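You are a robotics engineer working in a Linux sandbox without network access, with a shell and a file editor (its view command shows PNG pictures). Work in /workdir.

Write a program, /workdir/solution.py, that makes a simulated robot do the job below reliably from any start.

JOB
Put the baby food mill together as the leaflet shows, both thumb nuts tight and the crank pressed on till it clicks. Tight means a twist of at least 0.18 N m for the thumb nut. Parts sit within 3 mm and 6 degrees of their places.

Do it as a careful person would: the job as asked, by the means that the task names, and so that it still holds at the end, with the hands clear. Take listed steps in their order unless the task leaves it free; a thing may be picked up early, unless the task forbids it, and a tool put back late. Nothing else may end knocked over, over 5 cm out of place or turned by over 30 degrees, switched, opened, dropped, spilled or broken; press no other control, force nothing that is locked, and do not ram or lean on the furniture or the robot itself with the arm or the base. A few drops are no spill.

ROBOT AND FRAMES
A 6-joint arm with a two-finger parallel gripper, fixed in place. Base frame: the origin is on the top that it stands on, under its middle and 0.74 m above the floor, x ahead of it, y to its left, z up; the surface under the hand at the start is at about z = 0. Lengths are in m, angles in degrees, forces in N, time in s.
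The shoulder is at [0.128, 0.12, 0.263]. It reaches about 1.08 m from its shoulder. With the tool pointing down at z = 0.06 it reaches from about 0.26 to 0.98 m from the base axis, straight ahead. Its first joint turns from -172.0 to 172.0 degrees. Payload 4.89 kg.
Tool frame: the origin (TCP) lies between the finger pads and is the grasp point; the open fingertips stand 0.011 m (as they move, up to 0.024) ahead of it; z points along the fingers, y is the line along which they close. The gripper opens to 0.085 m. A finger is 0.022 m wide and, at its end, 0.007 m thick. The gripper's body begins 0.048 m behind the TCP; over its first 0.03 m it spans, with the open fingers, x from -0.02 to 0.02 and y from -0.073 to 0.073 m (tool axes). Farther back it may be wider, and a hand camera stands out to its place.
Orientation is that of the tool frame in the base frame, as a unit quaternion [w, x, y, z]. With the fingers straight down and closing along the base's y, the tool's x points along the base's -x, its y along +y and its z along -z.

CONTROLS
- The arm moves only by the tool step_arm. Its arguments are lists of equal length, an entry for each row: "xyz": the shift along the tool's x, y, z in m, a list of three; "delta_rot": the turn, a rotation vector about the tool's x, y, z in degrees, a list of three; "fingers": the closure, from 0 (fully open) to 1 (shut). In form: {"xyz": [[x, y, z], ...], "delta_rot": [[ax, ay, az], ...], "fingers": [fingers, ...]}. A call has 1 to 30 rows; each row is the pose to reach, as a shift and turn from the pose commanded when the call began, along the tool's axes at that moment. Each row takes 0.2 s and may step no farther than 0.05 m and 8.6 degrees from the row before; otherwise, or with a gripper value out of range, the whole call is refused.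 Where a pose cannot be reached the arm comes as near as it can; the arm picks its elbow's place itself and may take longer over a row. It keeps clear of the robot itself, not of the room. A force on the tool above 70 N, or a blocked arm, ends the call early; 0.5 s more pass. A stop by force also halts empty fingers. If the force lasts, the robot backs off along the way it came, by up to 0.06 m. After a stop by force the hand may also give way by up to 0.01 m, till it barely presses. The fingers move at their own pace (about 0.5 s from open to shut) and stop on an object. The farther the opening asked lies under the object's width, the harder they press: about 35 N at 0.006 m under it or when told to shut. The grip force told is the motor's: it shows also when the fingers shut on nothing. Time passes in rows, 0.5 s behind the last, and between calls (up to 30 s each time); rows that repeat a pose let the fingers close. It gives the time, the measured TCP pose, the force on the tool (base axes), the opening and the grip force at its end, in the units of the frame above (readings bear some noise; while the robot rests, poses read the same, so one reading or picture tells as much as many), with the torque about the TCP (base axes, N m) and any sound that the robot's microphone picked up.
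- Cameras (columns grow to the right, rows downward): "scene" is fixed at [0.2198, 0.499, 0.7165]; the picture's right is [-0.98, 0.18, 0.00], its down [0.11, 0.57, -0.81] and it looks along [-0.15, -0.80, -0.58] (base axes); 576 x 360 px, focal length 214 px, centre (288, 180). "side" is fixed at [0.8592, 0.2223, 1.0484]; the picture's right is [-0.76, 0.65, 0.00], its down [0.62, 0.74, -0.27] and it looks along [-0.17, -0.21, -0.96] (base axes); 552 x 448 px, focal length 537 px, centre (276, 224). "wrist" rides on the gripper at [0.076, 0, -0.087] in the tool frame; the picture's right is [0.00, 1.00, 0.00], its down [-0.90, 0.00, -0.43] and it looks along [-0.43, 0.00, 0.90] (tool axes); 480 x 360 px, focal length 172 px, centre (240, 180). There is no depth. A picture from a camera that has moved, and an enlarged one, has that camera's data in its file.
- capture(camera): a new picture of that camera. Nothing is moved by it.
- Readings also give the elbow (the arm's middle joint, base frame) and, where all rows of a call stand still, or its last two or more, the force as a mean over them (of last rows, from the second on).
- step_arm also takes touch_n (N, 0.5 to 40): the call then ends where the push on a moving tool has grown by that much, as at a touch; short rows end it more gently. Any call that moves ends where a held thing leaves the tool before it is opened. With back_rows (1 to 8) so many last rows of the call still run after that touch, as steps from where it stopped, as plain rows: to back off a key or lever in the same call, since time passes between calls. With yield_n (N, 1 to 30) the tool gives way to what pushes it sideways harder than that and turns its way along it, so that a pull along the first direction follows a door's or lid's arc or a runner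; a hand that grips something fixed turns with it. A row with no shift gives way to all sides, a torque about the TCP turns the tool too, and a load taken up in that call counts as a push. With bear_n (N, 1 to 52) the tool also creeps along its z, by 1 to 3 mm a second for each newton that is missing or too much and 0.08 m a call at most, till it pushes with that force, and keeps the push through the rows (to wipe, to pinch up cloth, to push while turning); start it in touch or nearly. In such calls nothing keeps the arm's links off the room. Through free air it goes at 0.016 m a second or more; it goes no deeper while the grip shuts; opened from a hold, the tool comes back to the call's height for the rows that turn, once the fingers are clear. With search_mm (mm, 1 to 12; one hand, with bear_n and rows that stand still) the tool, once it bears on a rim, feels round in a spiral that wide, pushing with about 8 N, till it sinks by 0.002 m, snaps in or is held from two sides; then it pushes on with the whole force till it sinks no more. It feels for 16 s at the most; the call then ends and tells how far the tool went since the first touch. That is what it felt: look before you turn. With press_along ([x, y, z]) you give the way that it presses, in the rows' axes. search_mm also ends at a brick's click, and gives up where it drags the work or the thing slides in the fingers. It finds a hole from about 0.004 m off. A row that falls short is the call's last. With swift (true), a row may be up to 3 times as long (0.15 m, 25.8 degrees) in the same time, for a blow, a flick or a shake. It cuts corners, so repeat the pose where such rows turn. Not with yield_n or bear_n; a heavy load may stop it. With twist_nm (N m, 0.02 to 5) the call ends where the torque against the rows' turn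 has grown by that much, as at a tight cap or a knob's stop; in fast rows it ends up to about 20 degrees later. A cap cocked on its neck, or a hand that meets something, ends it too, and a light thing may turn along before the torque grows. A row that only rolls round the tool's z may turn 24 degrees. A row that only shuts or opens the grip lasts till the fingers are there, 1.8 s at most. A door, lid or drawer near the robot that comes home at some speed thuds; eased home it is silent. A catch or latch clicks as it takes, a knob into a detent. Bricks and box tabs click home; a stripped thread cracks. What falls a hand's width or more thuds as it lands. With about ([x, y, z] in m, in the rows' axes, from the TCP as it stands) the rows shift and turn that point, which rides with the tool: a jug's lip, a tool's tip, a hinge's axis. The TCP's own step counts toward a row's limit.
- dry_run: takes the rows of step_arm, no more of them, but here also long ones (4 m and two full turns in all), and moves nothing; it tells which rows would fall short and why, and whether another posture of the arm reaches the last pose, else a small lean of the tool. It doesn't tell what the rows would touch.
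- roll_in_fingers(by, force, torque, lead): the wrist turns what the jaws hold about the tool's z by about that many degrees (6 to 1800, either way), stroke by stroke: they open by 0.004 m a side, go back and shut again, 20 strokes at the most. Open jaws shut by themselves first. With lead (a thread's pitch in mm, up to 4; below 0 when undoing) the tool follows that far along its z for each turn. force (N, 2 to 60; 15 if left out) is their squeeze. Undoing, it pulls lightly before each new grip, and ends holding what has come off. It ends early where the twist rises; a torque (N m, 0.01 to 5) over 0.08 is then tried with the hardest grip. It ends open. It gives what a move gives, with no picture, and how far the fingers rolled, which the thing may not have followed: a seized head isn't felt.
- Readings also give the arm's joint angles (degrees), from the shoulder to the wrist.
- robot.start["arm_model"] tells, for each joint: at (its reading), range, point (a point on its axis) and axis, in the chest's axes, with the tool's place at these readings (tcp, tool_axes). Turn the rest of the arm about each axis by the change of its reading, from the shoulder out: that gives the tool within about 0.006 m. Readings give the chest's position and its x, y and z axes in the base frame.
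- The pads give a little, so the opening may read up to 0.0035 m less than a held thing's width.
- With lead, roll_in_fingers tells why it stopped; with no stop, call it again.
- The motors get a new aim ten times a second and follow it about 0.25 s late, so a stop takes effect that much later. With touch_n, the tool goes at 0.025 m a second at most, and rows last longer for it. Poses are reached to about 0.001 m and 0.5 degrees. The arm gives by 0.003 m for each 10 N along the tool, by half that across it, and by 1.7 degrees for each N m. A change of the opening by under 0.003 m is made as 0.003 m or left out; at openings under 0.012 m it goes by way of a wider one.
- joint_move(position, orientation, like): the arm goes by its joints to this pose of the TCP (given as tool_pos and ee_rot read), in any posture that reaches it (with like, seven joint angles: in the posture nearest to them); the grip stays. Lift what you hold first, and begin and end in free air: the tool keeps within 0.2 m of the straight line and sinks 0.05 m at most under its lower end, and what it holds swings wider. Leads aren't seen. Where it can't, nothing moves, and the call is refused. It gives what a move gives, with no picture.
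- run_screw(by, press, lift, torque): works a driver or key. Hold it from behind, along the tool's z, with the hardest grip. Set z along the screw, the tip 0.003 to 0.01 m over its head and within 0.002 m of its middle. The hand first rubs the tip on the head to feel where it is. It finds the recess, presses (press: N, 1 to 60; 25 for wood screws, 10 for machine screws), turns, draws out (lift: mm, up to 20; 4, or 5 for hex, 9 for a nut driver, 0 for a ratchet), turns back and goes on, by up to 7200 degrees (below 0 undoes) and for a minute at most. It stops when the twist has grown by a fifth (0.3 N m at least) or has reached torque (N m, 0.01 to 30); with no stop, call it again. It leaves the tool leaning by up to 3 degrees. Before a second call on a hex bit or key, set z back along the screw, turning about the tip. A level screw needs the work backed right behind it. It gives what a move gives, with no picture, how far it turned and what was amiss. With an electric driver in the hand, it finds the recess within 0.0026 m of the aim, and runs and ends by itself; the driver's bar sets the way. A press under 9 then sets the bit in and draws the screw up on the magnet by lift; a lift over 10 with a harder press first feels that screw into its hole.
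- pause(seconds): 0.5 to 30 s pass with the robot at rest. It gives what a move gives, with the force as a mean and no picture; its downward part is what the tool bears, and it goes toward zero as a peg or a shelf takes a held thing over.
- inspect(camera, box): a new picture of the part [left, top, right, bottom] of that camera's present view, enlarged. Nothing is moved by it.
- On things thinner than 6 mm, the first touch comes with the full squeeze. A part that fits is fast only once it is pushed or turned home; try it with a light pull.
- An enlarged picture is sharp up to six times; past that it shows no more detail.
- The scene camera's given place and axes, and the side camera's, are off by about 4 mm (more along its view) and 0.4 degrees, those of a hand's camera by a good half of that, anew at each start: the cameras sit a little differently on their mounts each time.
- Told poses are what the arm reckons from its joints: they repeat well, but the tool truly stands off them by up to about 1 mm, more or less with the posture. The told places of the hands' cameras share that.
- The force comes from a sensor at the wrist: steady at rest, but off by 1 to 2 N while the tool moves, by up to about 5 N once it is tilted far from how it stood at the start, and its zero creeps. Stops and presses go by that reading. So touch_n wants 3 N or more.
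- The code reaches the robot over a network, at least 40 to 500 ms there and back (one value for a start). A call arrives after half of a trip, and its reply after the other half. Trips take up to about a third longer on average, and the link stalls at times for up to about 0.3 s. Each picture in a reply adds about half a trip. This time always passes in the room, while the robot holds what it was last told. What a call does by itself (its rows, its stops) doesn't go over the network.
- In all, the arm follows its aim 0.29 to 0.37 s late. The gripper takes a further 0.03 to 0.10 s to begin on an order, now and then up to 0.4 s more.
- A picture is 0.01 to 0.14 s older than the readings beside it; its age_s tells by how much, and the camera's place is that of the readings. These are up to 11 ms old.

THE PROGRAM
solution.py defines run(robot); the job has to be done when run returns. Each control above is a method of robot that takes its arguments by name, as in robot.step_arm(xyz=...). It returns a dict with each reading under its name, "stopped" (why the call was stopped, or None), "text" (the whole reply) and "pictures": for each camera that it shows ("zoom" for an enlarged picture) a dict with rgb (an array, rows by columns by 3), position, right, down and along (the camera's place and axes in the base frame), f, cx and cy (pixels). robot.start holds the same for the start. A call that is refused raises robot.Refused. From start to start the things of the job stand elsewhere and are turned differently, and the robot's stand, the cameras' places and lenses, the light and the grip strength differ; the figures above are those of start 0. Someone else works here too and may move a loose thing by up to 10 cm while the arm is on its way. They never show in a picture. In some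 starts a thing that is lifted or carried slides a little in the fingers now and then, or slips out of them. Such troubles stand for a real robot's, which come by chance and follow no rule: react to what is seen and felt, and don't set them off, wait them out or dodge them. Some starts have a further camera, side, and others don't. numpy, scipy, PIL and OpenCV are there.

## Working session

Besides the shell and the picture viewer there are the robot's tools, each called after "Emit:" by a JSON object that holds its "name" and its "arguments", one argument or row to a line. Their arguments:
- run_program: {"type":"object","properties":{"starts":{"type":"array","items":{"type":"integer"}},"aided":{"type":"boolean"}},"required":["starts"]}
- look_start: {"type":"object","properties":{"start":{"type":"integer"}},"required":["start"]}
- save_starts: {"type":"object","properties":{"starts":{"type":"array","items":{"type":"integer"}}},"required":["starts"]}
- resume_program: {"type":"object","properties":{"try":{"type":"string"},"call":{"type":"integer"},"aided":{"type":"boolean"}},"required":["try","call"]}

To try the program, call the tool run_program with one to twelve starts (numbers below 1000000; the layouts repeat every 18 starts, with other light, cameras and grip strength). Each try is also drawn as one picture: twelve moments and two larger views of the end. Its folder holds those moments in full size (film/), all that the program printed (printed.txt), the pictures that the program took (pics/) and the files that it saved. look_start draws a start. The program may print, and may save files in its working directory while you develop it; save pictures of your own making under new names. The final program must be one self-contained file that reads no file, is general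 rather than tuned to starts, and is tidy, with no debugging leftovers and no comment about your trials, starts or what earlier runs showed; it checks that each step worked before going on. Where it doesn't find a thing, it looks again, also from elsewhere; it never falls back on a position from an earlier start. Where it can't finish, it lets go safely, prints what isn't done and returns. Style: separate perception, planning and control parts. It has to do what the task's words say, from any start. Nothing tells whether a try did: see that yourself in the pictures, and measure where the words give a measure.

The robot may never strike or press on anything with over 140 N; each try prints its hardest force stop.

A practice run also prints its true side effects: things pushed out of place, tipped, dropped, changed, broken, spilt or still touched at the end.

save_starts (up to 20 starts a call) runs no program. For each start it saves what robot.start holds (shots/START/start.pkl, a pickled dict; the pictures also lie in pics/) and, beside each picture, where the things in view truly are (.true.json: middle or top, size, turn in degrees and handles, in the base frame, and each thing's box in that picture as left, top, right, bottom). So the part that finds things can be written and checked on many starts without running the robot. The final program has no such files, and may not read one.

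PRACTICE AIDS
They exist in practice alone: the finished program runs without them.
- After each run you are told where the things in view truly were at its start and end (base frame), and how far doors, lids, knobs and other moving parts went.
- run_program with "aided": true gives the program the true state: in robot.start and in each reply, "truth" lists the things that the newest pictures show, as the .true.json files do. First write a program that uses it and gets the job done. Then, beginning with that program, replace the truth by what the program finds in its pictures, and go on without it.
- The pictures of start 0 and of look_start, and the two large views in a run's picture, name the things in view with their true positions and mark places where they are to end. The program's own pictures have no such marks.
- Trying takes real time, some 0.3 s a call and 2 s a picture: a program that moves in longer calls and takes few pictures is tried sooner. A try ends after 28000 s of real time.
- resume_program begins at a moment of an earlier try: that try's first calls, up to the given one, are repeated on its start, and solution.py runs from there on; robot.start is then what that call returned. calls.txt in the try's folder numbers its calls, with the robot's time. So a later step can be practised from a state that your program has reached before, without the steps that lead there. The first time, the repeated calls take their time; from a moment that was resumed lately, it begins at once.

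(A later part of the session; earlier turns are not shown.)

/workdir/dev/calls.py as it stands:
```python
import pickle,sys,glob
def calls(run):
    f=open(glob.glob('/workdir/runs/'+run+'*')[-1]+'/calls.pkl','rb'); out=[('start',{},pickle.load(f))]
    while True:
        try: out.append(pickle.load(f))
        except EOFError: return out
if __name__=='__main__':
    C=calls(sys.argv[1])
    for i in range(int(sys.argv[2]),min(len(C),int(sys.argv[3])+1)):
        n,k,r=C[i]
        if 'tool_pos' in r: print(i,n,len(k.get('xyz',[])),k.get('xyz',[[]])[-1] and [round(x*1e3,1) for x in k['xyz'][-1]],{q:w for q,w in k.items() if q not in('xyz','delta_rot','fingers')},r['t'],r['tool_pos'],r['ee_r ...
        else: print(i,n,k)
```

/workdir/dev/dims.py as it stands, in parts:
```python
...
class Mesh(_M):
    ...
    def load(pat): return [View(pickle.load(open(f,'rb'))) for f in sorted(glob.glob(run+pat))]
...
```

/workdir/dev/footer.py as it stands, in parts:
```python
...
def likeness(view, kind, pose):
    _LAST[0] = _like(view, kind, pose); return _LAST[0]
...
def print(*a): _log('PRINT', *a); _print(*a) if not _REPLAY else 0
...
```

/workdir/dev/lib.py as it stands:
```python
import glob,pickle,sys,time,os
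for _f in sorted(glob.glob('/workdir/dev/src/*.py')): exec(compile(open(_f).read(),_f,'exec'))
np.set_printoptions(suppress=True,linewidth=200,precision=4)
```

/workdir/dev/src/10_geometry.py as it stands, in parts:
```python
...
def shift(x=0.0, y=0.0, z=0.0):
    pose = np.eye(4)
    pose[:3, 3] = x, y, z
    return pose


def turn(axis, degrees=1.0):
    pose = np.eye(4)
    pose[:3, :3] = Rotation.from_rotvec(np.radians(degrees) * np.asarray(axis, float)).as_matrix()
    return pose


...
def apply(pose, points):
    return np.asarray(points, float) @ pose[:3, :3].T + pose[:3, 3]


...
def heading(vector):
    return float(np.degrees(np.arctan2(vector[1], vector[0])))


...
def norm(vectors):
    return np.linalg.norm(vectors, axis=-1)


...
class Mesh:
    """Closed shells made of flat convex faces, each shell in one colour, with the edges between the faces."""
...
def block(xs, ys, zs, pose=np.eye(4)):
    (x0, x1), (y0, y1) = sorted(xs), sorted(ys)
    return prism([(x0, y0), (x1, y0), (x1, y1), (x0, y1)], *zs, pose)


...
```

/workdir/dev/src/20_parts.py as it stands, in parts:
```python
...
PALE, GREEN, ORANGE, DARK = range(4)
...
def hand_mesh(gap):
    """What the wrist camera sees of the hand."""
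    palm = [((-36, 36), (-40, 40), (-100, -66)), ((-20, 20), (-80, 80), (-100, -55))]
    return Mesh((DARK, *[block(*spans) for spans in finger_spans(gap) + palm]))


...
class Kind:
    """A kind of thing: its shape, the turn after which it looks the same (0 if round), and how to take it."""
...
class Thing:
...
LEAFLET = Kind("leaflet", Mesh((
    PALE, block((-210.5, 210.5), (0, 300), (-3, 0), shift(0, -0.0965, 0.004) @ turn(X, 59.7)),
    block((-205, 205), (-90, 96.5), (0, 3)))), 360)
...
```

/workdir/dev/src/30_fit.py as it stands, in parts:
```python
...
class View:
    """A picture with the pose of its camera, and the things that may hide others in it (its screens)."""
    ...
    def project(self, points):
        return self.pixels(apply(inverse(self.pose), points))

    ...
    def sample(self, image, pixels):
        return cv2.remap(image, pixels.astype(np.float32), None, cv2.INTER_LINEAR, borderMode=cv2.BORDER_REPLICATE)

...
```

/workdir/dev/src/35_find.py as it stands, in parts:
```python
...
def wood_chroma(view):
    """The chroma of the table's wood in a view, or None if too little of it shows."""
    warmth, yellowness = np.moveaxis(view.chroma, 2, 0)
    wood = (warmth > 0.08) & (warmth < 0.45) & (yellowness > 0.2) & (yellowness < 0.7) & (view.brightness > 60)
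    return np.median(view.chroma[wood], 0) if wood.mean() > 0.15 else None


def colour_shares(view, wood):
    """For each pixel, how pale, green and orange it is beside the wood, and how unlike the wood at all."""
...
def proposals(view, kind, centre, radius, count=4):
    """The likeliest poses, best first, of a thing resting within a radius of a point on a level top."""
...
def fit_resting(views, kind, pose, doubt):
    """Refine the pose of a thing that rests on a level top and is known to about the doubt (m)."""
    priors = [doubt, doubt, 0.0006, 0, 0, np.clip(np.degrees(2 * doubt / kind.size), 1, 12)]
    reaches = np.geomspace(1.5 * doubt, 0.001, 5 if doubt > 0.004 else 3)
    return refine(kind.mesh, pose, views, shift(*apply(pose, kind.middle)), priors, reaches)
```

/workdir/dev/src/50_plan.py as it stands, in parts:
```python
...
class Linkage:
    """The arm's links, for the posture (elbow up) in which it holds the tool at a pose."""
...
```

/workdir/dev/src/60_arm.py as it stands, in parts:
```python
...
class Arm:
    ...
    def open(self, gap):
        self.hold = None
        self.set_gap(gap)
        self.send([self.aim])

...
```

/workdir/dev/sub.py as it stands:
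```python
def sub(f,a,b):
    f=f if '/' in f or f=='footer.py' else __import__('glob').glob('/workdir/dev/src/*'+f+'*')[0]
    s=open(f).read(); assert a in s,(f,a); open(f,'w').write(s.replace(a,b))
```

View /workdir/dev/a.png

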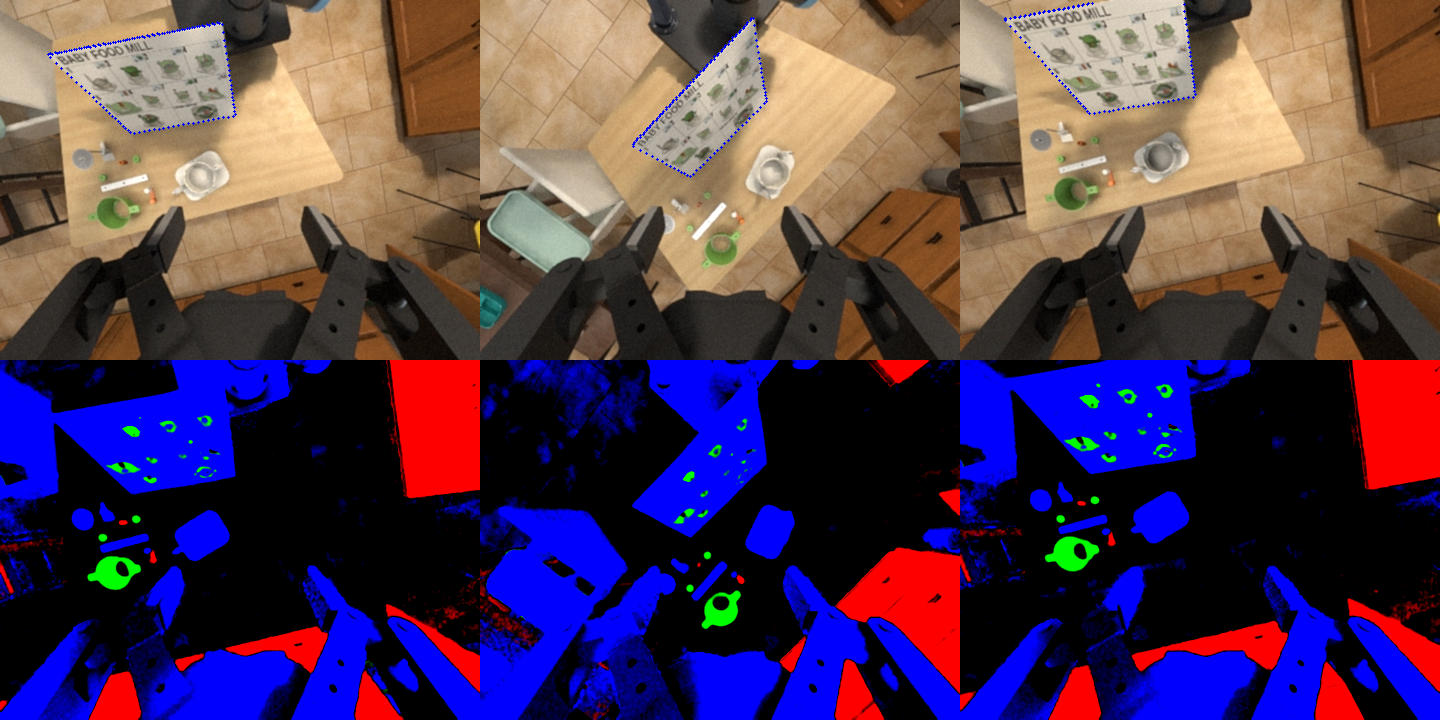

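```bash
cd /workdir/dev; python - <<'EOF'
from sub import sub
sub('parts','''LEAFLET = Kind("leaflet", Mesh((
    PALE, block((-210.5, 210.5), (0, 300), (-3, 0), shift(0, -0.0965, 0.004) @ turn(X, 59.7)),
    block((-205, 205), (-90, 96.5), (0, 3)))), 360)''','''LEAFLET = Kind("leaflet", Mesh((
    PALE, block((-210.5, 210.5), (0, 300), (-3, 0), shift(0, -0.0965, 0.004) @ turn(X, 59.7)))), 360)''')
sub('eyes','''        true = fit.support > 0.45 and score > 0.1 and fit.support + score > 1.05
''','''        true = (fit.support > 0.45 and score > 0.55) or (fit.support > 0.62 and (score > 0.35 or subject is not None))
''')
EOF
cat > t5.py <<'EOF'
from lib import *
from calls import calls
for run in ('010_start0','017_start1','018_start2','018_start3','018_start4','018_start6'):
    C=calls(run)
    P=[r['pictures']['wrist'] for n,k,r in C if n=='capture']
    P=[p for p in P if p['position'][2]>.6][:4]
    print(run)
    for p in P:
        v=View(p,np.eye(4)); w=wood_chroma(v); v.colours=colour_shares(v,w); v.screens=[(hand_mesh(.085),v.tool)]
        s=''
        for g in proposals(v,LEAFLET,v.pose[:3,3]*[1,1,0],1.2*v.pose[2,3]):
            pose,fit=fit_resting([v],LEAFLET,g,.017); l=likeness(v,LEAFLET,pose)
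            s+=' | %.0f %.0f %.0f sup %.2f l %.2f sh %.2f'%(*pose[:2,3]*1e3,heading(pose[:3,0]),fit.support,*l)
        print('  ',s)
EOF
python t5.py
```

```text
010_start0
    | 369 -95 -34 sup 0.45 l 0.41 sh 1.00 | 382 -74 146 sup 1.00 l 0.70 sh 1.00
    | 566 -684 -145 sup 0.43 l 0.65 sh 0.70 | 640 -634 -148 sup 0.45 l 0.59 sh 0.78 | 603 -635 180 sup 0.20 l 0.49 sh 0.79
017_start1
    | 351 -166 143 sup 0.93 l 0.58 sh 1.00 | 606 -669 -166 sup 0.37 l 0.45 sh 0.76 | 161 -90 27 sup 0.34 l 0.38 sh 0.83 | 657 -610 -132 sup 0.15 l 0.24 sh 0.68
    | 337 -184 -41 sup 0.44 l 0.55 sh 1.00 | 645 -620 -153 sup 0.44 l 0.54 sh 0.77 | 628 -612 155 sup 0.15 l 0.44 sh 0.80
018_start2
    | 386 -244 130 sup 0.39 l 0.38 sh 0.89 | 383 -261 -104 sup 0.84 l 0.54 sh 0.85 | 318 -160 132 sup 0.95 l 0.68 sh 0.89
    | 645 -662 175 sup 0.10 l 0.68 sh 0.79 | 672 -664 -146 sup 0.26 l 0.62 sh 0.70 | 309 -161 131 sup 0.88 l 0.59 sh 0.99 | 655 -607 138 sup 0.20 l 0.40 sh 0.90
    | 339 -2 -49 sup 0.69 l 0.34 sh 0.80
    | 315 -167 -49 sup 0.66 l 0.54 sh 1.00 | 314 -162 132 sup 0.86 l 0.42 sh 0.99 | 229 -81 -46 sup 0.51 l 0.44 sh 0.90 | 173 -90 15 sup 0.22 l 0.29 sh 0.89
018_start3
    | 215 -286 89 sup 0.46 l 0.57 sh 0.70 | 229 -145 98 sup 0.32 l 0.35 sh 0.87 | 264 -256 -111 sup 0.45 l 0.25 sh 0.84 | 235 -163 59 sup 0.40 l 0.31 sh 0.82
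    | 215 -302 85 sup 1.00 l 0.72 sh 1.00 | 214 -270 54 sup 0.31 l 0.32 sh 1.00 | 185 -423 -147 sup 0.45 l 0.37 sh 1.00
    | 145 202 19 sup 0.57 l 0.44 sh 0.98 | 337 269 19 sup 0.49 l 0.45 sh 1.00 | 72 121 57 sup 0.34 l 0.24 sh 0.73
    | 216 -301 85 sup 0.98 l 0.75 sh 1.00 | 221 -341 56 sup 0.30 l 0.38 sh 1.00
018_start4
    | 414 -82 128 sup 0.60 l 0.49 sh 1.00
    | 64 -521 -141 sup 0.42 l 0.39 sh 0.85 | 403 -93 133 sup 0.99 l 0.78 sh 1.00 | 407 -136 -45 sup 0.56 l 0.37 sh 1.00
    | 392 -73 136 sup 0.50 l 0.67 sh 0.80 | 319 1 141 sup 0.43 l 0.29 sh 0.87
    | 589 -630 -180 sup 0.25 l 0.43 sh 0.83 | 392 -153 121 sup 0.39 l 0.42 sh 1.00 | 416 -114 -50 sup 0.38 l 0.31 sh 1.00
018_start6
    | 702 -680 -179 sup 0.45 l 0.79 sh 0.68 | 395 -158 130 sup 0.94 l 0.77 sh 1.00 | 692 -680 -139 sup 0.38 l 0.65 sh 0.67 | 676 -622 140 sup 0.18 l 0.45 sh 0.88
    | 378 -170 -50 sup 0.43 l 0.70 sh 1.00 | 432 -254 -58 sup 0.35 l 0.40 sh 1.00 | 387 -176 122 sup 0.39 l 0.51 sh 1.00 | 321 -83 -54 sup 0.42 l 0.40 sh 0.99
```

```bash
cd /workdir/dev; cat > t6.py <<'EOF'
from lib import *
from calls import calls
T={'010_start0':(.382,-.074,146),'017_start1':(.363,-.162,142),'018_start2':(.315,-.159,131),'018_start3':(.214,-.303,85),'018_start4':(.405,-.096,133),'018_start6':(.398,-.159,130)}
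G=[];I=[]
xs,ys=np.meshgrid(np.linspace(-.21,.21,421),np.linspace(.3,0,301))
for run,(x,y,a) in T.items():
    C=calls(run)
    P=[r['pictures']['wrist'] for n,k,r in C if n=='capture']
    for p in [p for p in P if p['position'][2]>.6][:4]:
        v=View(p,np.eye(4)); w=wood_chroma(v); v.colours=colour_shares(v,w); v.screens=[(hand_mesh(.085),v.tool)]
        pose,fit=fit_resting([v],LEAFLET,shift(x,y)@turn(Z,a),.015)
        if fit.support<.85 or likeness(v,LEAFLET,pose)[1]<.85: continue
        px=v.project(apply(pose@shift(0,-.0965,.004)@turn(X,59.7),np.dstack([xs,ys,0*xs])))
        G.append(v.sample(v.colours,px)[:,:,1]); I.append(v.sample(np.ascontiguousarray(p['rgb'][:,:,::-1]),px))
G=np.array(G); print(len(G))
cv2.imwrite('a.png',np.hstack([np.uint8(np.mean(I,0))]+[cv2.cvtColor(np.uint8(g*255),cv2.COLOR_GRAY2BGR) for g in (G.mean(0),G.min(0))]))
m=cv2.GaussianBlur(G.mean(0),(0,0),4)
for _ in range(8):
    r,c=np.unravel_index(m.argmax(),m.shape); print(c-210,300-r,round(float(m[r,c]),2),np.round(G[:,r,c],1)); cv2.circle(m,(int(c),int(r)),22,0,-1)
EOF
python t6.py
```

```text
14
-56 233 0.84 [1.  0.  1.  1.  1.  1.  1.  1.  1.  1.  1.  0.1 1.  1. ]
-134 123 0.81 [1.  0.1 1.  0.8 1.  1.  0.9 1.  1.  1.  1.  0.1 1.  0.9]
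-176 128 0.81 [1.  0.1 1.  0.8 1.  1.  0.8 1.  1.  1.  1.  0.1 1.  0.9]
-115 58 0.63 [1.  0.  0.8 0.3 0.8 1.  0.6 1.  1.  1.  0.9 0.  1.  0.6]
162 224 0.56 [0.9 0.  1.  0.4 1.  0.9 0.5 1.  1.  1.  0.9 0.  1.  0.4]
38 234 0.53 [0.9 0.  1.  0.  0.9 1.  0.7 1.  1.  1.  0.9 0.1 0.9 0.4]
-94 49 0.52 [0.6 0.  0.9 0.  0.9 1.  0.2 1.  1.  1.  0.4 0.  1.  0.1]
118 105 0.5 [0.8 0.  0.8 0.  1.  1.  0.6 1.  1.  1.  0.7 0.  0.9 0. ]
```

View /workdir/dev/a.png

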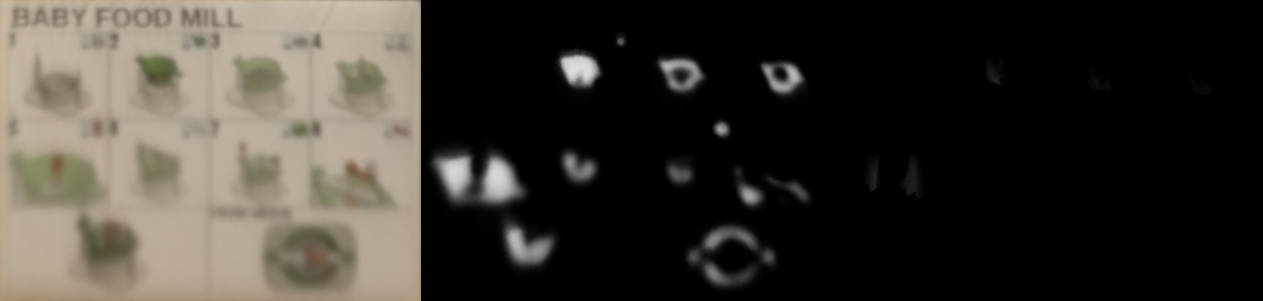

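```bash
cd /workdir/dev; cat > t7.py <<'EOF'
from lib import *
from calls import calls
import json
C=calls('010_start0'); L=Linkage(C[0][2]); print(L.base,L.offsets,L.hand,L.link)
def T(r):
    w,x,y,z=r['ee_rot']; t=shift(*r['tool_pos']); t[:3,:3]=Rotation.from_quat([x,y,z,w]).as_matrix(); return t
def clear(cloud,bearing):
    side=np.array([-np.sin(np.radians(bearing)),np.cos(np.radians(bearing)),0]); p=cloud-L.base
    s=p@side; rad=norm(p-s[:,None]*side)
    return np.hypot(np.maximum(rad-.06,0),np.maximum(np.maximum(s-.2,-s-.06),0)).min()
leaf=Thing(LEAFLET,shift(.383,-.076)@turn(Z,146))
for i in (0,2,9,12): print(i,C[i][2]['joint angles'],round(clear(leaf.cloud,C[i][2]['joint angles'][0]),3))
for s in range(18):
    d=pickle.load(open(f'/workdir/shots/{s}/start.pkl','rb')); th={}
    for f in glob.glob(f'/workdir/shots/{s}/pics/*.true.json'):
        for t in json.load(open(f))['things']: th[(t['name'],tuple(t['centre']))]=t
    lf=[t for t in th.values() if 'leaflet' in t['name']]
    need=[heading(np.array(t['centre'])-L.base)-np.degrees(np.arcsin(.133/norm((np.array(t['centre'])-L.base)[:2]))) for t in th.values() if 'leaflet' not in t['name']]
    if not lf: print(s,'j0',d['joint angles'][0],'no leaflet; need %.0f..%.0f'%(min(need),max(need))); continue
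    cl=Thing(LEAFLET,shift(*lf[0]['centre'][:2])@turn(Z,lf[0]['yaw'])).cloud
    bad=[b for b in range(-130,60) if clear(cl,b)<0.005]
    print(s,'j0',d['joint angles'][0],'tool',np.round(d['tool_pos'],2),'leaf',lf[0]['centre'][:2],lf[0]['yaw'],'bad',(bad[0],bad[-1]) if bad else None,'need %.0f..%.0f'%(min(need),max(need)),'clear at need %.3f'%clear(cl,min(need)))
EOF
python t7.py
```

```text
[0.0599 0.     0.2628] [np.float64(0.137969), np.float64(0.007011839999999998), np.float64(0.13402444000000002)] 0.24202235 0.09998012
0 [-29.5, -7.5, 0.0, 122.8, 115.3, 90.0, -29.6] 0.044
2 [-24.4, 14.7, 0.0, 46.9, 44.4, 94.4, -14.1] 0.049
9 [-61.9, 18.1, 0.0, 42.4, 43.1, 95.3, -16.6] 0.0
12 [-24.4, 27.8, 0.0, 64.6, 92.1, 90.2, -12.0] 0.049
0 j0 -29.5 tool [ 0.47 -0.08  0.27] leaf [0.383, -0.076] 146.0 bad (-126, -58) need -31..-5 clear at need 0.043
1 j0 -27.8 tool [ 0.43 -0.04  0.3 ] leaf [0.363, -0.162] 142.0 bad (-130, -93) need -31..-7 clear at need 0.067
2 j0 22.7 no leaflet; need -35..-12
3 j0 9.7 no leaflet; need -80..-47
4 j0 11.4 tool [0.5  0.23 0.35] leaf [0.405, -0.096] 133.0 bad (-116, -60) need -34..-5 clear at need 0.062
5 j0 -42.2 tool [ 0.48 -0.2   0.36] leaf [0.5, -0.241] 134.0 bad None need -32..-7 clear at need 0.223
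6 j0 -15.1 tool [ 0.6  -0.01  0.35] leaf [0.398, -0.159] 130.0 bad (-129, -78) need -37..-17 clear at need 0.088
7 j0 -41.4 tool [ 0.45 -0.16  0.32] leaf [0.369, -0.149] 136.0 bad (-130, -78) need -33..-3 clear at need 0.063
8 j0 6.5 no leaflet; need -37..-16
9 j0 -10.8 tool [0.57 0.04 0.3 ] leaf [0.395, -0.123] 136.0 bad (-127, -70) need -32..-9 clear at need 0.072
10 j0 -30.6 tool [ 0.6  -0.16  0.31] leaf [0.535, -0.261] 131.0 bad None need -34..-10 clear at need 0.262
11 j0 -3.4 no leaflet; need -40..-20
12 j0 -45.2 tool [ 0.49 -0.24  0.32] leaf [0.415, -0.262] 137.0 bad None need -36..-15 clear at need 0.165
13 j0 -65.1 tool [ 0.42 -0.46  0.28] leaf [0.424, -0.291] 135.0 bad None need -37..-16 clear at need 0.189
14 j0 -67.7 tool [ 0.34 -0.34  0.31] leaf [0.426, -0.163] 150.0 bad (-130, -101) need -34..-3 clear at need 0.128
15 j0 -51.9 tool [ 0.49 -0.33  0.27] leaf [0.154, -0.381] 97.0 bad None need -78..-57 clear at need 0.118
16 j0 10.6 tool [0.43 0.21 0.31] leaf [0.434, -0.123] 132.0 bad (-112, -71) need -32..-7 clear at need 0.104
17 j0 -65.5 tool [ 0.34 -0.29  0.28] leaf [0.346, -0.206] 125.0 bad (-130, -89) need -41..-20 clear at need 0.073
```

```bash
cd /workdir/dev && wc -l src/*.py footer.py && cat build.sh && cat src/10_geometry.py src/20_parts.py
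```

```text
  199 src/10_geometry.py
  210 src/20_parts.py
  197 src/30_fit.py
  111 src/35_find.py
  152 src/40_eyes.py
  213 src/50_plan.py
  112 src/60_arm.py
  291 src/70_job.py
   86 footer.py
 1571 total
cd /workdir/dev; if [ "$1" = final ]; then for f in src/*.py; do cat $f; [ $f != src/70_job.py ] && echo; done > ../solution.py; else cat src/*.py footer.py $1 > ../solution.py; fi; python -m py_compile ../solution.py; rm -rf ../__pycache__
"""Puts a baby food mill together: hopper, sieve disc, paddle, sleeve, bridge bar, two thumb nuts and crank.

The parts are found with the wrist camera, by their colours and by fitting their edges to its pictures.
"""
import itertools
from dataclasses import dataclass
from functools import cached_property

import cv2
import numpy as np
from scipy.spatial import cKDTree
from scipy.spatial.transform import Rotation


class Mishap(Exception):
    """Something went wrong that another attempt may mend."""


class Dropped(Mishap):
    """The held part has left the fingers."""


# =====================================================================================
# Geometry: a pose is a 4 x 4 matrix; lengths are in m and angles in degrees
# =====================================================================================

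X, Y, Z = np.eye(3)
MM = 0.001


def shift(x=0.0, y=0.0, z=0.0):
    pose = np.eye(4)
    pose[:3, 3] = x, y, z
    return pose


def turn(axis, degrees=1.0):
    pose = np.eye(4)
    pose[:3, :3] = Rotation.from_rotvec(np.radians(degrees) * np.asarray(axis, float)).as_matrix()
    return pose


def inverse(pose):
    result = np.eye(4)
    result[:3, :3] = pose[:3, :3].T
    result[:3, 3] = -pose[:3, :3].T @ pose[:3, 3]
    return result


def apply(pose, points):
    return np.asarray(points, float) @ pose[:3, :3].T + pose[:3, 3]


def placed(pose, position):
    """The same orientation at another position."""
    result = pose.copy()
    result[:3, 3] = position
    return result


def nudge(amounts):
    """The pose for a shift (first three amounts) and a rotation vector (last three)."""
    return placed(turn(amounts[3:6]), amounts[:3])


def rotation_vector(pose):
    return np.degrees(Rotation.from_matrix(pose[:3, :3]).as_rotvec())


def between(a, b, share):
    """The pose that lies this share of the straight way from a to b."""
    return placed(a @ turn(rotation_vector(inverse(a) @ b), share), a[:3, 3] + share * (b[:3, 3] - a[:3, 3]))


def strides(a, b, length, angle):
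    """How many strides of that length and angle lie between two poses."""
    return max(norm(b[:3, 3] - a[:3, 3]) / length, norm(rotation_vector(inverse(a) @ b)) / angle)


def heading(vector):
    return float(np.degrees(np.arctan2(vector[1], vector[0])))


def tilt_of(pose):
    return float(np.degrees(np.arccos(np.clip(pose[2, 2], -1, 1))))


def wrap(degrees, period=360.0):
    return (degrees + period / 2) % period - period / 2


def norm(vectors):
    return np.linalg.norm(vectors, axis=-1)


def unit(vectors):
    return vectors / np.maximum(norm(vectors), 1e-12)[..., None]


def ramp(values, low, high):
    return np.clip((values - low) / (high - low), 0, 1)


class Mesh:
    """Closed shells made of flat convex faces, each shell in one colour, with the edges between the faces."""

    CREASE = np.cos(np.radians(28))

    def __init__(self, *coloured):
        self.shells = [(colour, shell) for colour, *shells in coloured for shell in shells]
        vertices, faces, colours = [], [], []
        for colour, (points, polygons) in self.shells:
            faces += [[len(vertices) + i for i in polygon] for polygon in polygons]
            colours += [colour] * len(polygons)
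            vertices += list(points)
        self.vertices = points = np.array(vertices, float)
        self.normals = unit(np.array([np.cross(points[face], np.roll(points[face], -1, 0)).sum(0) for face in faces]))
        self.anchors = points[[face[0] for face in faces]]
        fans = np.array([(face[0], face[k], face[k + 1], i)
                         for i, face in enumerate(faces) for k in range(1, len(face) - 1)])
        self.triangles, self.owners = fans[:, :3], fans[:, 3]
        self.colours = np.array(colours)[self.owners]
        sides = {}
        for i, face in enumerate(faces):
            for a, b in zip(face, face[1:] + face[:1]):
                sides.setdefault((min(a, b), max(a, b)), []).append(i)
        self.edges = np.array(list(sides))
        self.flanks = np.array([(pair[0], pair[-1]) for pair in sides.values()])
        bend = (self.normals[self.flanks[:, 0]] * self.normals[self.flanks[:, 1]]).sum(1)
        self.creased = (bend < self.CREASE) | (self.flanks[:, 0] == self.flanks[:, 1])

    def joined(self, other, pose):
        """This mesh with another one fixed to it at a pose."""
        moved = [(colour, (apply(pose, points), polygons)) for colour, (points, polygons) in other.shells]
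        return Mesh(*self.shells, *moved)

    def facing(self, to_camera):
        eye = inverse(to_camera)[:3, 3]
        return ((eye - self.anchors) * self.normals).sum(1) > 0

    def drawn_edges(self, to_camera):
        """The edges that a line drawing from this side would hold, hidden ones included."""
        front = self.facing(to_camera)[self.flanks]
        return self.edges[(front[:, 0] != front[:, 1]) | (front[:, 0] & self.creased)]

    def front_triangles(self, to_camera):
        """The camera-frame corners and the colours of the triangles that face a camera."""
        front = self.facing(to_camera)[self.owners]
        return apply(to_camera, self.vertices)[self.triangles[front]], self.colours[front]

    def scatter(self, spacing):
        """Points spread over the surface, with the triangles that they lie on."""
        corners = self.vertices[self.triangles]
        areas = norm(np.cross(corners[:, 1] - corners[:, 0], corners[:, 2] - corners[:, 0])) / 2
        chance = np.random.default_rng(0)
        which = chance.choice(len(areas), int(8 * areas.sum() / spacing ** 2), p=areas / areas.sum())
        points = (corners[which] * chance.dirichlet(np.ones(3), len(which))[:, :, None]).sum(1)
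        keep = np.unique(np.round(points / spacing), axis=0, return_index=True)[1]
        return points[keep], which[keep]


def lathe(profile, x=0.0, sides=32, closed=False):
    """A turned shell from (radius, height) pairs in mm, bottom to top along the outside; a ring if closed."""
    angles = np.arange(sides) * 2 * np.pi / sides
    points = [(x + r * np.cos(a), r * np.sin(a), z) for r, z in profile for a in angles]
    rings = len(profile)
    polygons = [[i * sides + k, i * sides + (k + 1) % sides,
                 (i + 1) % rings * sides + (k + 1) % sides, (i + 1) % rings * sides + k]
                for i in range(rings if closed else rings - 1) for k in range(sides)]
    if not closed:
        polygons += [list(range(sides))[::-1], list(range((rings - 1) * sides, rings * sides))]
    return np.array(points) * MM, polygons


def prism(outline, low, high, pose=np.eye(4)):
    """An upright shell over a convex, counter-clockwise outline in mm."""
    n = len(outline)
    points = [(x, y, z) for z in (low, high) for x, y in outline]
    polygons = [[k, (k + 1) % n, n + (k + 1) % n, n + k] for k in range(n)]
    return apply(pose, np.array(points) * MM), polygons + [list(range(n))[::-1], list(range(n, 2 * n))]


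def block(xs, ys, zs, pose=np.eye(4)):
    (x0, x1), (y0, y1) = sorted(xs), sorted(ys)
    return prism([(x0, y0), (x1, y0), (x1, y1), (x0, y1)], *zs, pose)


def mouth(radius, x, z, sides=24):
    """The mouth of an upright hole: one face that shows as a circle."""
    angles = np.arange(sides) * 2 * np.pi / sides
    return np.array([(x + radius * np.cos(a), radius * np.sin(a), z) for a in angles]) * MM, [list(range(sides))]


def rounded(half_x, half_y, radius, steps=5):
    """The outline of a rectangle with round corners."""
    corners = [(1, 1), (-1, 1), (-1, -1), (1, -1)]
    return [(sx * (half_x - radius) + radius * np.cos(a), sy * (half_y - radius) + radius * np.sin(a))
            for i, (sx, sy) in enumerate(corners) for a in np.linspace(i, i + 1, steps + 1) * np.pi / 2]


# =====================================================================================
# Models: the hand, the parts of the mill, and the leaflet's steps
# =====================================================================================

PALE, GREEN, ORANGE, DARK = range(4)
DOWN = turn(Y, 180)
FULL_GAP = 0.085
SPARE_GAP = 0.014
STUD_X = 82


def camera_mount():
    """The wrist camera's design pose in the tool frame."""
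    cos, sin = np.cos(np.radians(25.5)), np.sin(np.radians(25.5))
    return np.array([[0, -cos, -sin, 0.0757], [1, 0, 0, 0], [0, -sin, cos, -0.0864], [0, 0, 0, 1]])


MOUNT = camera_mount()
OPEN_PADS = Mesh((DARK, *[block((-10.92, 10.92), (side * near, side * far), (-25.93, 7.92))
                          for side in (-1, 1) for near, far in ((42.62, 44.14), (44.14, 49.23))]))


def fingertip(gap):
    """How far the fingertips stand ahead of the TCP at this opening."""
    return np.sqrt(0.0575 ** 2 - (gap / 2 - 0.0057) ** 2) - 0.033


def finger_spans(gap):
    """The x, y and z spans in mm, in the tool frame, of boxes round the pads and the links that carry them."""
    inner, tip = gap / 2 / MM, fingertip(gap) / MM
    one = [((-11, 11), (inner, inner + 7.5), (tip - 38, tip)),
           ((-14, 14), (inner + 2, inner + 15), (tip - 45, tip - 28)),
           ((-20, 20), (inner, inner + 32), (tip - 70, tip - 42))]
    return one + [(xs, (-ys[1], -ys[0]), zs) for xs, ys, zs in one]


BODY_SPANS = [((-20, 20), (-73, 73), (-78, -48)), ((-42, 42), (-73, 73), (-160, -70)),
              ((40, 105), (-32, 32), (-130, -68))]


def hand_mesh(gap):
    """What the wrist camera sees of the hand."""
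    palm = [((-36, 36), (-40, 40), (-100, -66)), ((-20, 20), (-80, 80), (-100, -55))]
    return Mesh((DARK, *[block(*spans) for spans in finger_spans(gap) + palm]))


@dataclass(eq=False)
class Grasp:
    """The tool's pose in a part's frame, the width between the pads, and how much it is to be avoided."""

    tool: np.ndarray
    width: float
    cost: float


def grasps_from_above(tip, width, yaws, pitches=(0, 10, -10, 20, -20), lean=0):
    """Grasps across y with the fingertips down at a point (mm), turned by each yaw about the part's axis."""
    width *= MM
    return [Grasp(turn(Z, yaw) @ shift(*np.array(tip) * MM) @ turn(X, lean) @ DOWN @ turn(Z, flip)
                  @ shift(z=-0.011 * abs(np.sin(np.radians(pitch)))) @ turn(Y, pitch) @ shift(z=-fingertip(width)),
                  width, abs(pitch) / 10)
            for yaw in yaws for flip in (0, 180) for pitch in pitches]


def grasps_aslant(middle, width, reach, yaws, slants=(30, 45, 60, 75, 90)):
    """Grasps across y round a point (mm), slanted from the part's axis; they serve to stand a lying part up."""
    width *= MM
    result = []
    for yaw, slant, flip in itertools.product(yaws, slants, (0, 180)):
        cos, sin = np.cos(np.radians(slant)), np.sin(np.radians(slant))
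        depth = (reach * MM - 0.005 * cos) / sin
        frame = shift(*np.array(middle) * MM) @ turn(Z, yaw) @ DOWN @ turn(Y, slant)
        result.append(Grasp(frame @ shift(0.006 if cos > 0.1 else 0, 0, depth - fingertip(width)) @ turn(Z, flip),
                            width, 3 + abs(slant - 45) / 15))
    return result


@dataclass(eq=False)
class Kind:
    """A kind of thing: its shape, the turn after which it looks the same (0 if round), and how to take it."""

    name: str
    mesh: Mesh
    period: float
    grasps: tuple = ()
    tumbles: tuple = ()

    @cached_property
    def size(self):
        return float(np.ptp(self.mesh.vertices, axis=0).max())

    @cached_property
    def middle(self):
        return (self.mesh.vertices.min(0) + self.mesh.vertices.max(0)) / 2

    @cached_property
    def cloud(self):
        """Points that stand for its surface when clearances are reckoned."""
        spacing = float(np.clip(self.size / 30, 0.004, 0.012))
        corners = np.unique(np.round(self.mesh.vertices / spacing * 2), axis=0, return_index=True)[1]
        return np.concatenate([self.mesh.scatter(spacing)[0], self.mesh.vertices[corners]])

    @cached_property
    def rests(self):
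        """The poses in which it can stand or lie on a level top with its middle over the origin, upright first."""
        turned = [(pose, apply(pose, self.mesh.vertices)) for pose in (np.eye(4), *self.tumbles)]
        return [placed(pose, [*-apply(pose, self.middle)[:2], -points[:, 2].min()]) for pose, points in turned]


@dataclass(eq=False)
class Thing:
    kind: Kind
    pose: np.ndarray

    @property
    def middle(self):
        return apply(self.pose, self.kind.middle)

    @property
    def cloud(self):
        return apply(self.pose, self.kind.cloud)


ANY_YAW = tuple(range(0, 360, 15))
HALF_YAWS = ANY_YAW[:12]

LEAFLET = Kind("leaflet", Mesh((
    PALE, block((-210.5, 210.5), (0, 300), (-3, 0), shift(0, -0.0965, 0.004) @ turn(X, 59.7)))), 360)

POT = Kind("pot", Mesh((
    PALE, prism(rounded(100, 75, 38.5), 0, 11.2),
    lathe([(58.8, 11.2), (58.8, 65.5), (55, 65.5), (55, 11.2)], sides=48, closed=True),
    *[lathe([(9.3, 11.2), (9.3, 112)], x, 24) for x in (-STUD_X, STUD_X)],
    *[lathe([(3, 112), (3, 140.5), (2, 142)], x, 16) for x in (-STUD_X, STUD_X)])), 180)

HOPPER = Kind("hopper", Mesh(
    (GREEN, lathe([(38, 0), (48, 0), (48, 14), (66.4, 65), (63.6, 65), (45, 14), (45, 3), (38, 3)], 0, 48, True),
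     *[block((side * 65, side * 102), (-13, 13), (53, 65)) for side in (-1, 1)],
     *[mouth(3.5, x, 65) for x in (-STUD_X, STUD_X)])), 180,
    grasps_from_above((0, 58, 46), 2.7, [base + yaw for base in (0, 180) for yaw in range(-45, 46, 15)],
                      (0, 10, -10), lean=-20))

DISC = Kind("sieve disc", Mesh((
    PALE, lathe([(44, 0), (44, 2)], sides=48), lathe([(6, 2), (6, 16.4), (4.5, 18)], sides=24))), 0,
    grasps_from_above((0, 0, 4), 12, HALF_YAWS))

PADDLE = Kind("paddle", Mesh((
    PALE, lathe([(11, 0), (11, 30)], sides=24), lathe([(4, 30), (4, 84.5), (2.2, 88)], sides=16),
    *[block((8.7, 37.2), (-18, 18), (-2, 2), turn(Z, yaw) @ shift(z=0.013) @ turn(X, -35)) for yaw in (0, 180)])), 180,
    grasps_from_above((0, 0, 56), 8, HALF_YAWS))

SLEEVE = Kind("sleeve", Mesh((ORANGE, lathe([(9.5, 0), (9.5, 29)]), mouth(4.3, 0, 29))), 0,
              grasps_from_above((0, 0, 12), 19, HALF_YAWS))

BAR = Kind("bridge bar", Mesh((
    PALE, block((-100, 100), (-12, 12), (0, 8)), mouth(4.5, 0, 8), *[mouth(3.5, x, 8) for x in (-STUD_X, STUD_X)])), 180,
    grasps_from_above((0, 0, 1.8), 24, [0], (0, 8, -8, 16, -16)))

NUT = Kind("thumb nut", Mesh((
    GREEN, lathe([(8, 0), (8, 5)], sides=24), lathe([(14.3, 5), (14.2, 14.2), (13.87, 15.2), (13.12, 16)]),
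    mouth(3.25, 0, 16))), 0,
    grasps_from_above((0, 0, 3.5), 28, HALF_YAWS))

CRANK = Kind("crank", Mesh(
    (ORANGE, lathe([(11, 0), (11, 18), (9, 20)]), block((8, 49), (-8, 8), (1, 7.5)), lathe([(8, 1), (8, 7.5)], 49, 24)),
    (PALE, lathe([(5.8, 7.5), (10.5, 16), (10.5, 37.5), (8.5, 40)], 49))), 360,
    grasps_from_above((0, 0, 4), 22, [0]) + grasps_aslant((49, 0, 28), 21, 8.5, (90, -90)),
    (turn(X, 90), turn(X, -90)))


@dataclass(eq=False)
class Step:
    """Where a part comes to rest in the pot's frame (mm), and how it gets there.

    It is centred on its guide. Rises count from the seat: at the edges its holes meet their pins, and at the clear
    rise it is above the whole mill. Fastening it takes it down by the travel.
    """

    name: str
    kind: Kind
    seat: tuple
    edges: tuple
    clear: float
    guide: Kind = POT
    holes: tuple = ((0, 0, 0),)
    travel: float = 0.0

    @property
    def yaws(self):
        return (0, 180) if self.kind.period else ANY_YAW

    def misfit(self, seat, pose):
        """How far a pose is from a seat, or from the way on that fastening takes it; 1 is as much as may pass."""
        off = inverse(seat) @ pose
        rise = max(off[2, 3], -self.travel - off[2, 3])
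        yaw = wrap(heading(off[:3, 0])) if self.kind.period else 0
        return max(norm(off[:2, 3]) / 0.0022, rise / 0.0022, tilt_of(off) / 3.5, abs(yaw) / 4.5)


STEPS = (
    Step("hopper on the studs", HOPPER, (0, 0, 59), (0.030,), 0.097, holes=((STUD_X, 0, 53), (-STUD_X, 0, 53))),
    Step("sieve disc in the hopper", DISC, (0, 0, 62), (0.011,), 0.094, HOPPER),
    Step("paddle on the disc's peg", PADDLE, (0, 0, 64), (0.016,), 0.092, DISC),
    Step("sleeve on the shaft", SLEEVE, (0, 0, 94.5), (0.0575,), 0.080, PADDLE),
    Step("bridge bar on the studs", BAR, (0, 0, 124), (0.028, 0.018), 0.050, holes=((STUD_X, 0, 0), (-STUD_X, 0, 0))),
    Step("first thumb nut tight", NUT, (STUD_X, 0, 137.5), (0.0045,), 0.032, travel=0.0055),
    Step("second thumb nut tight", NUT, (-STUD_X, 0, 137.5), (0.0045,), 0.032, travel=0.0055),
    Step("crank pressed on", CRANK, (0, 0, 139.5), (0.0125,), 0.038, BAR, travel=0.0015),
)
```

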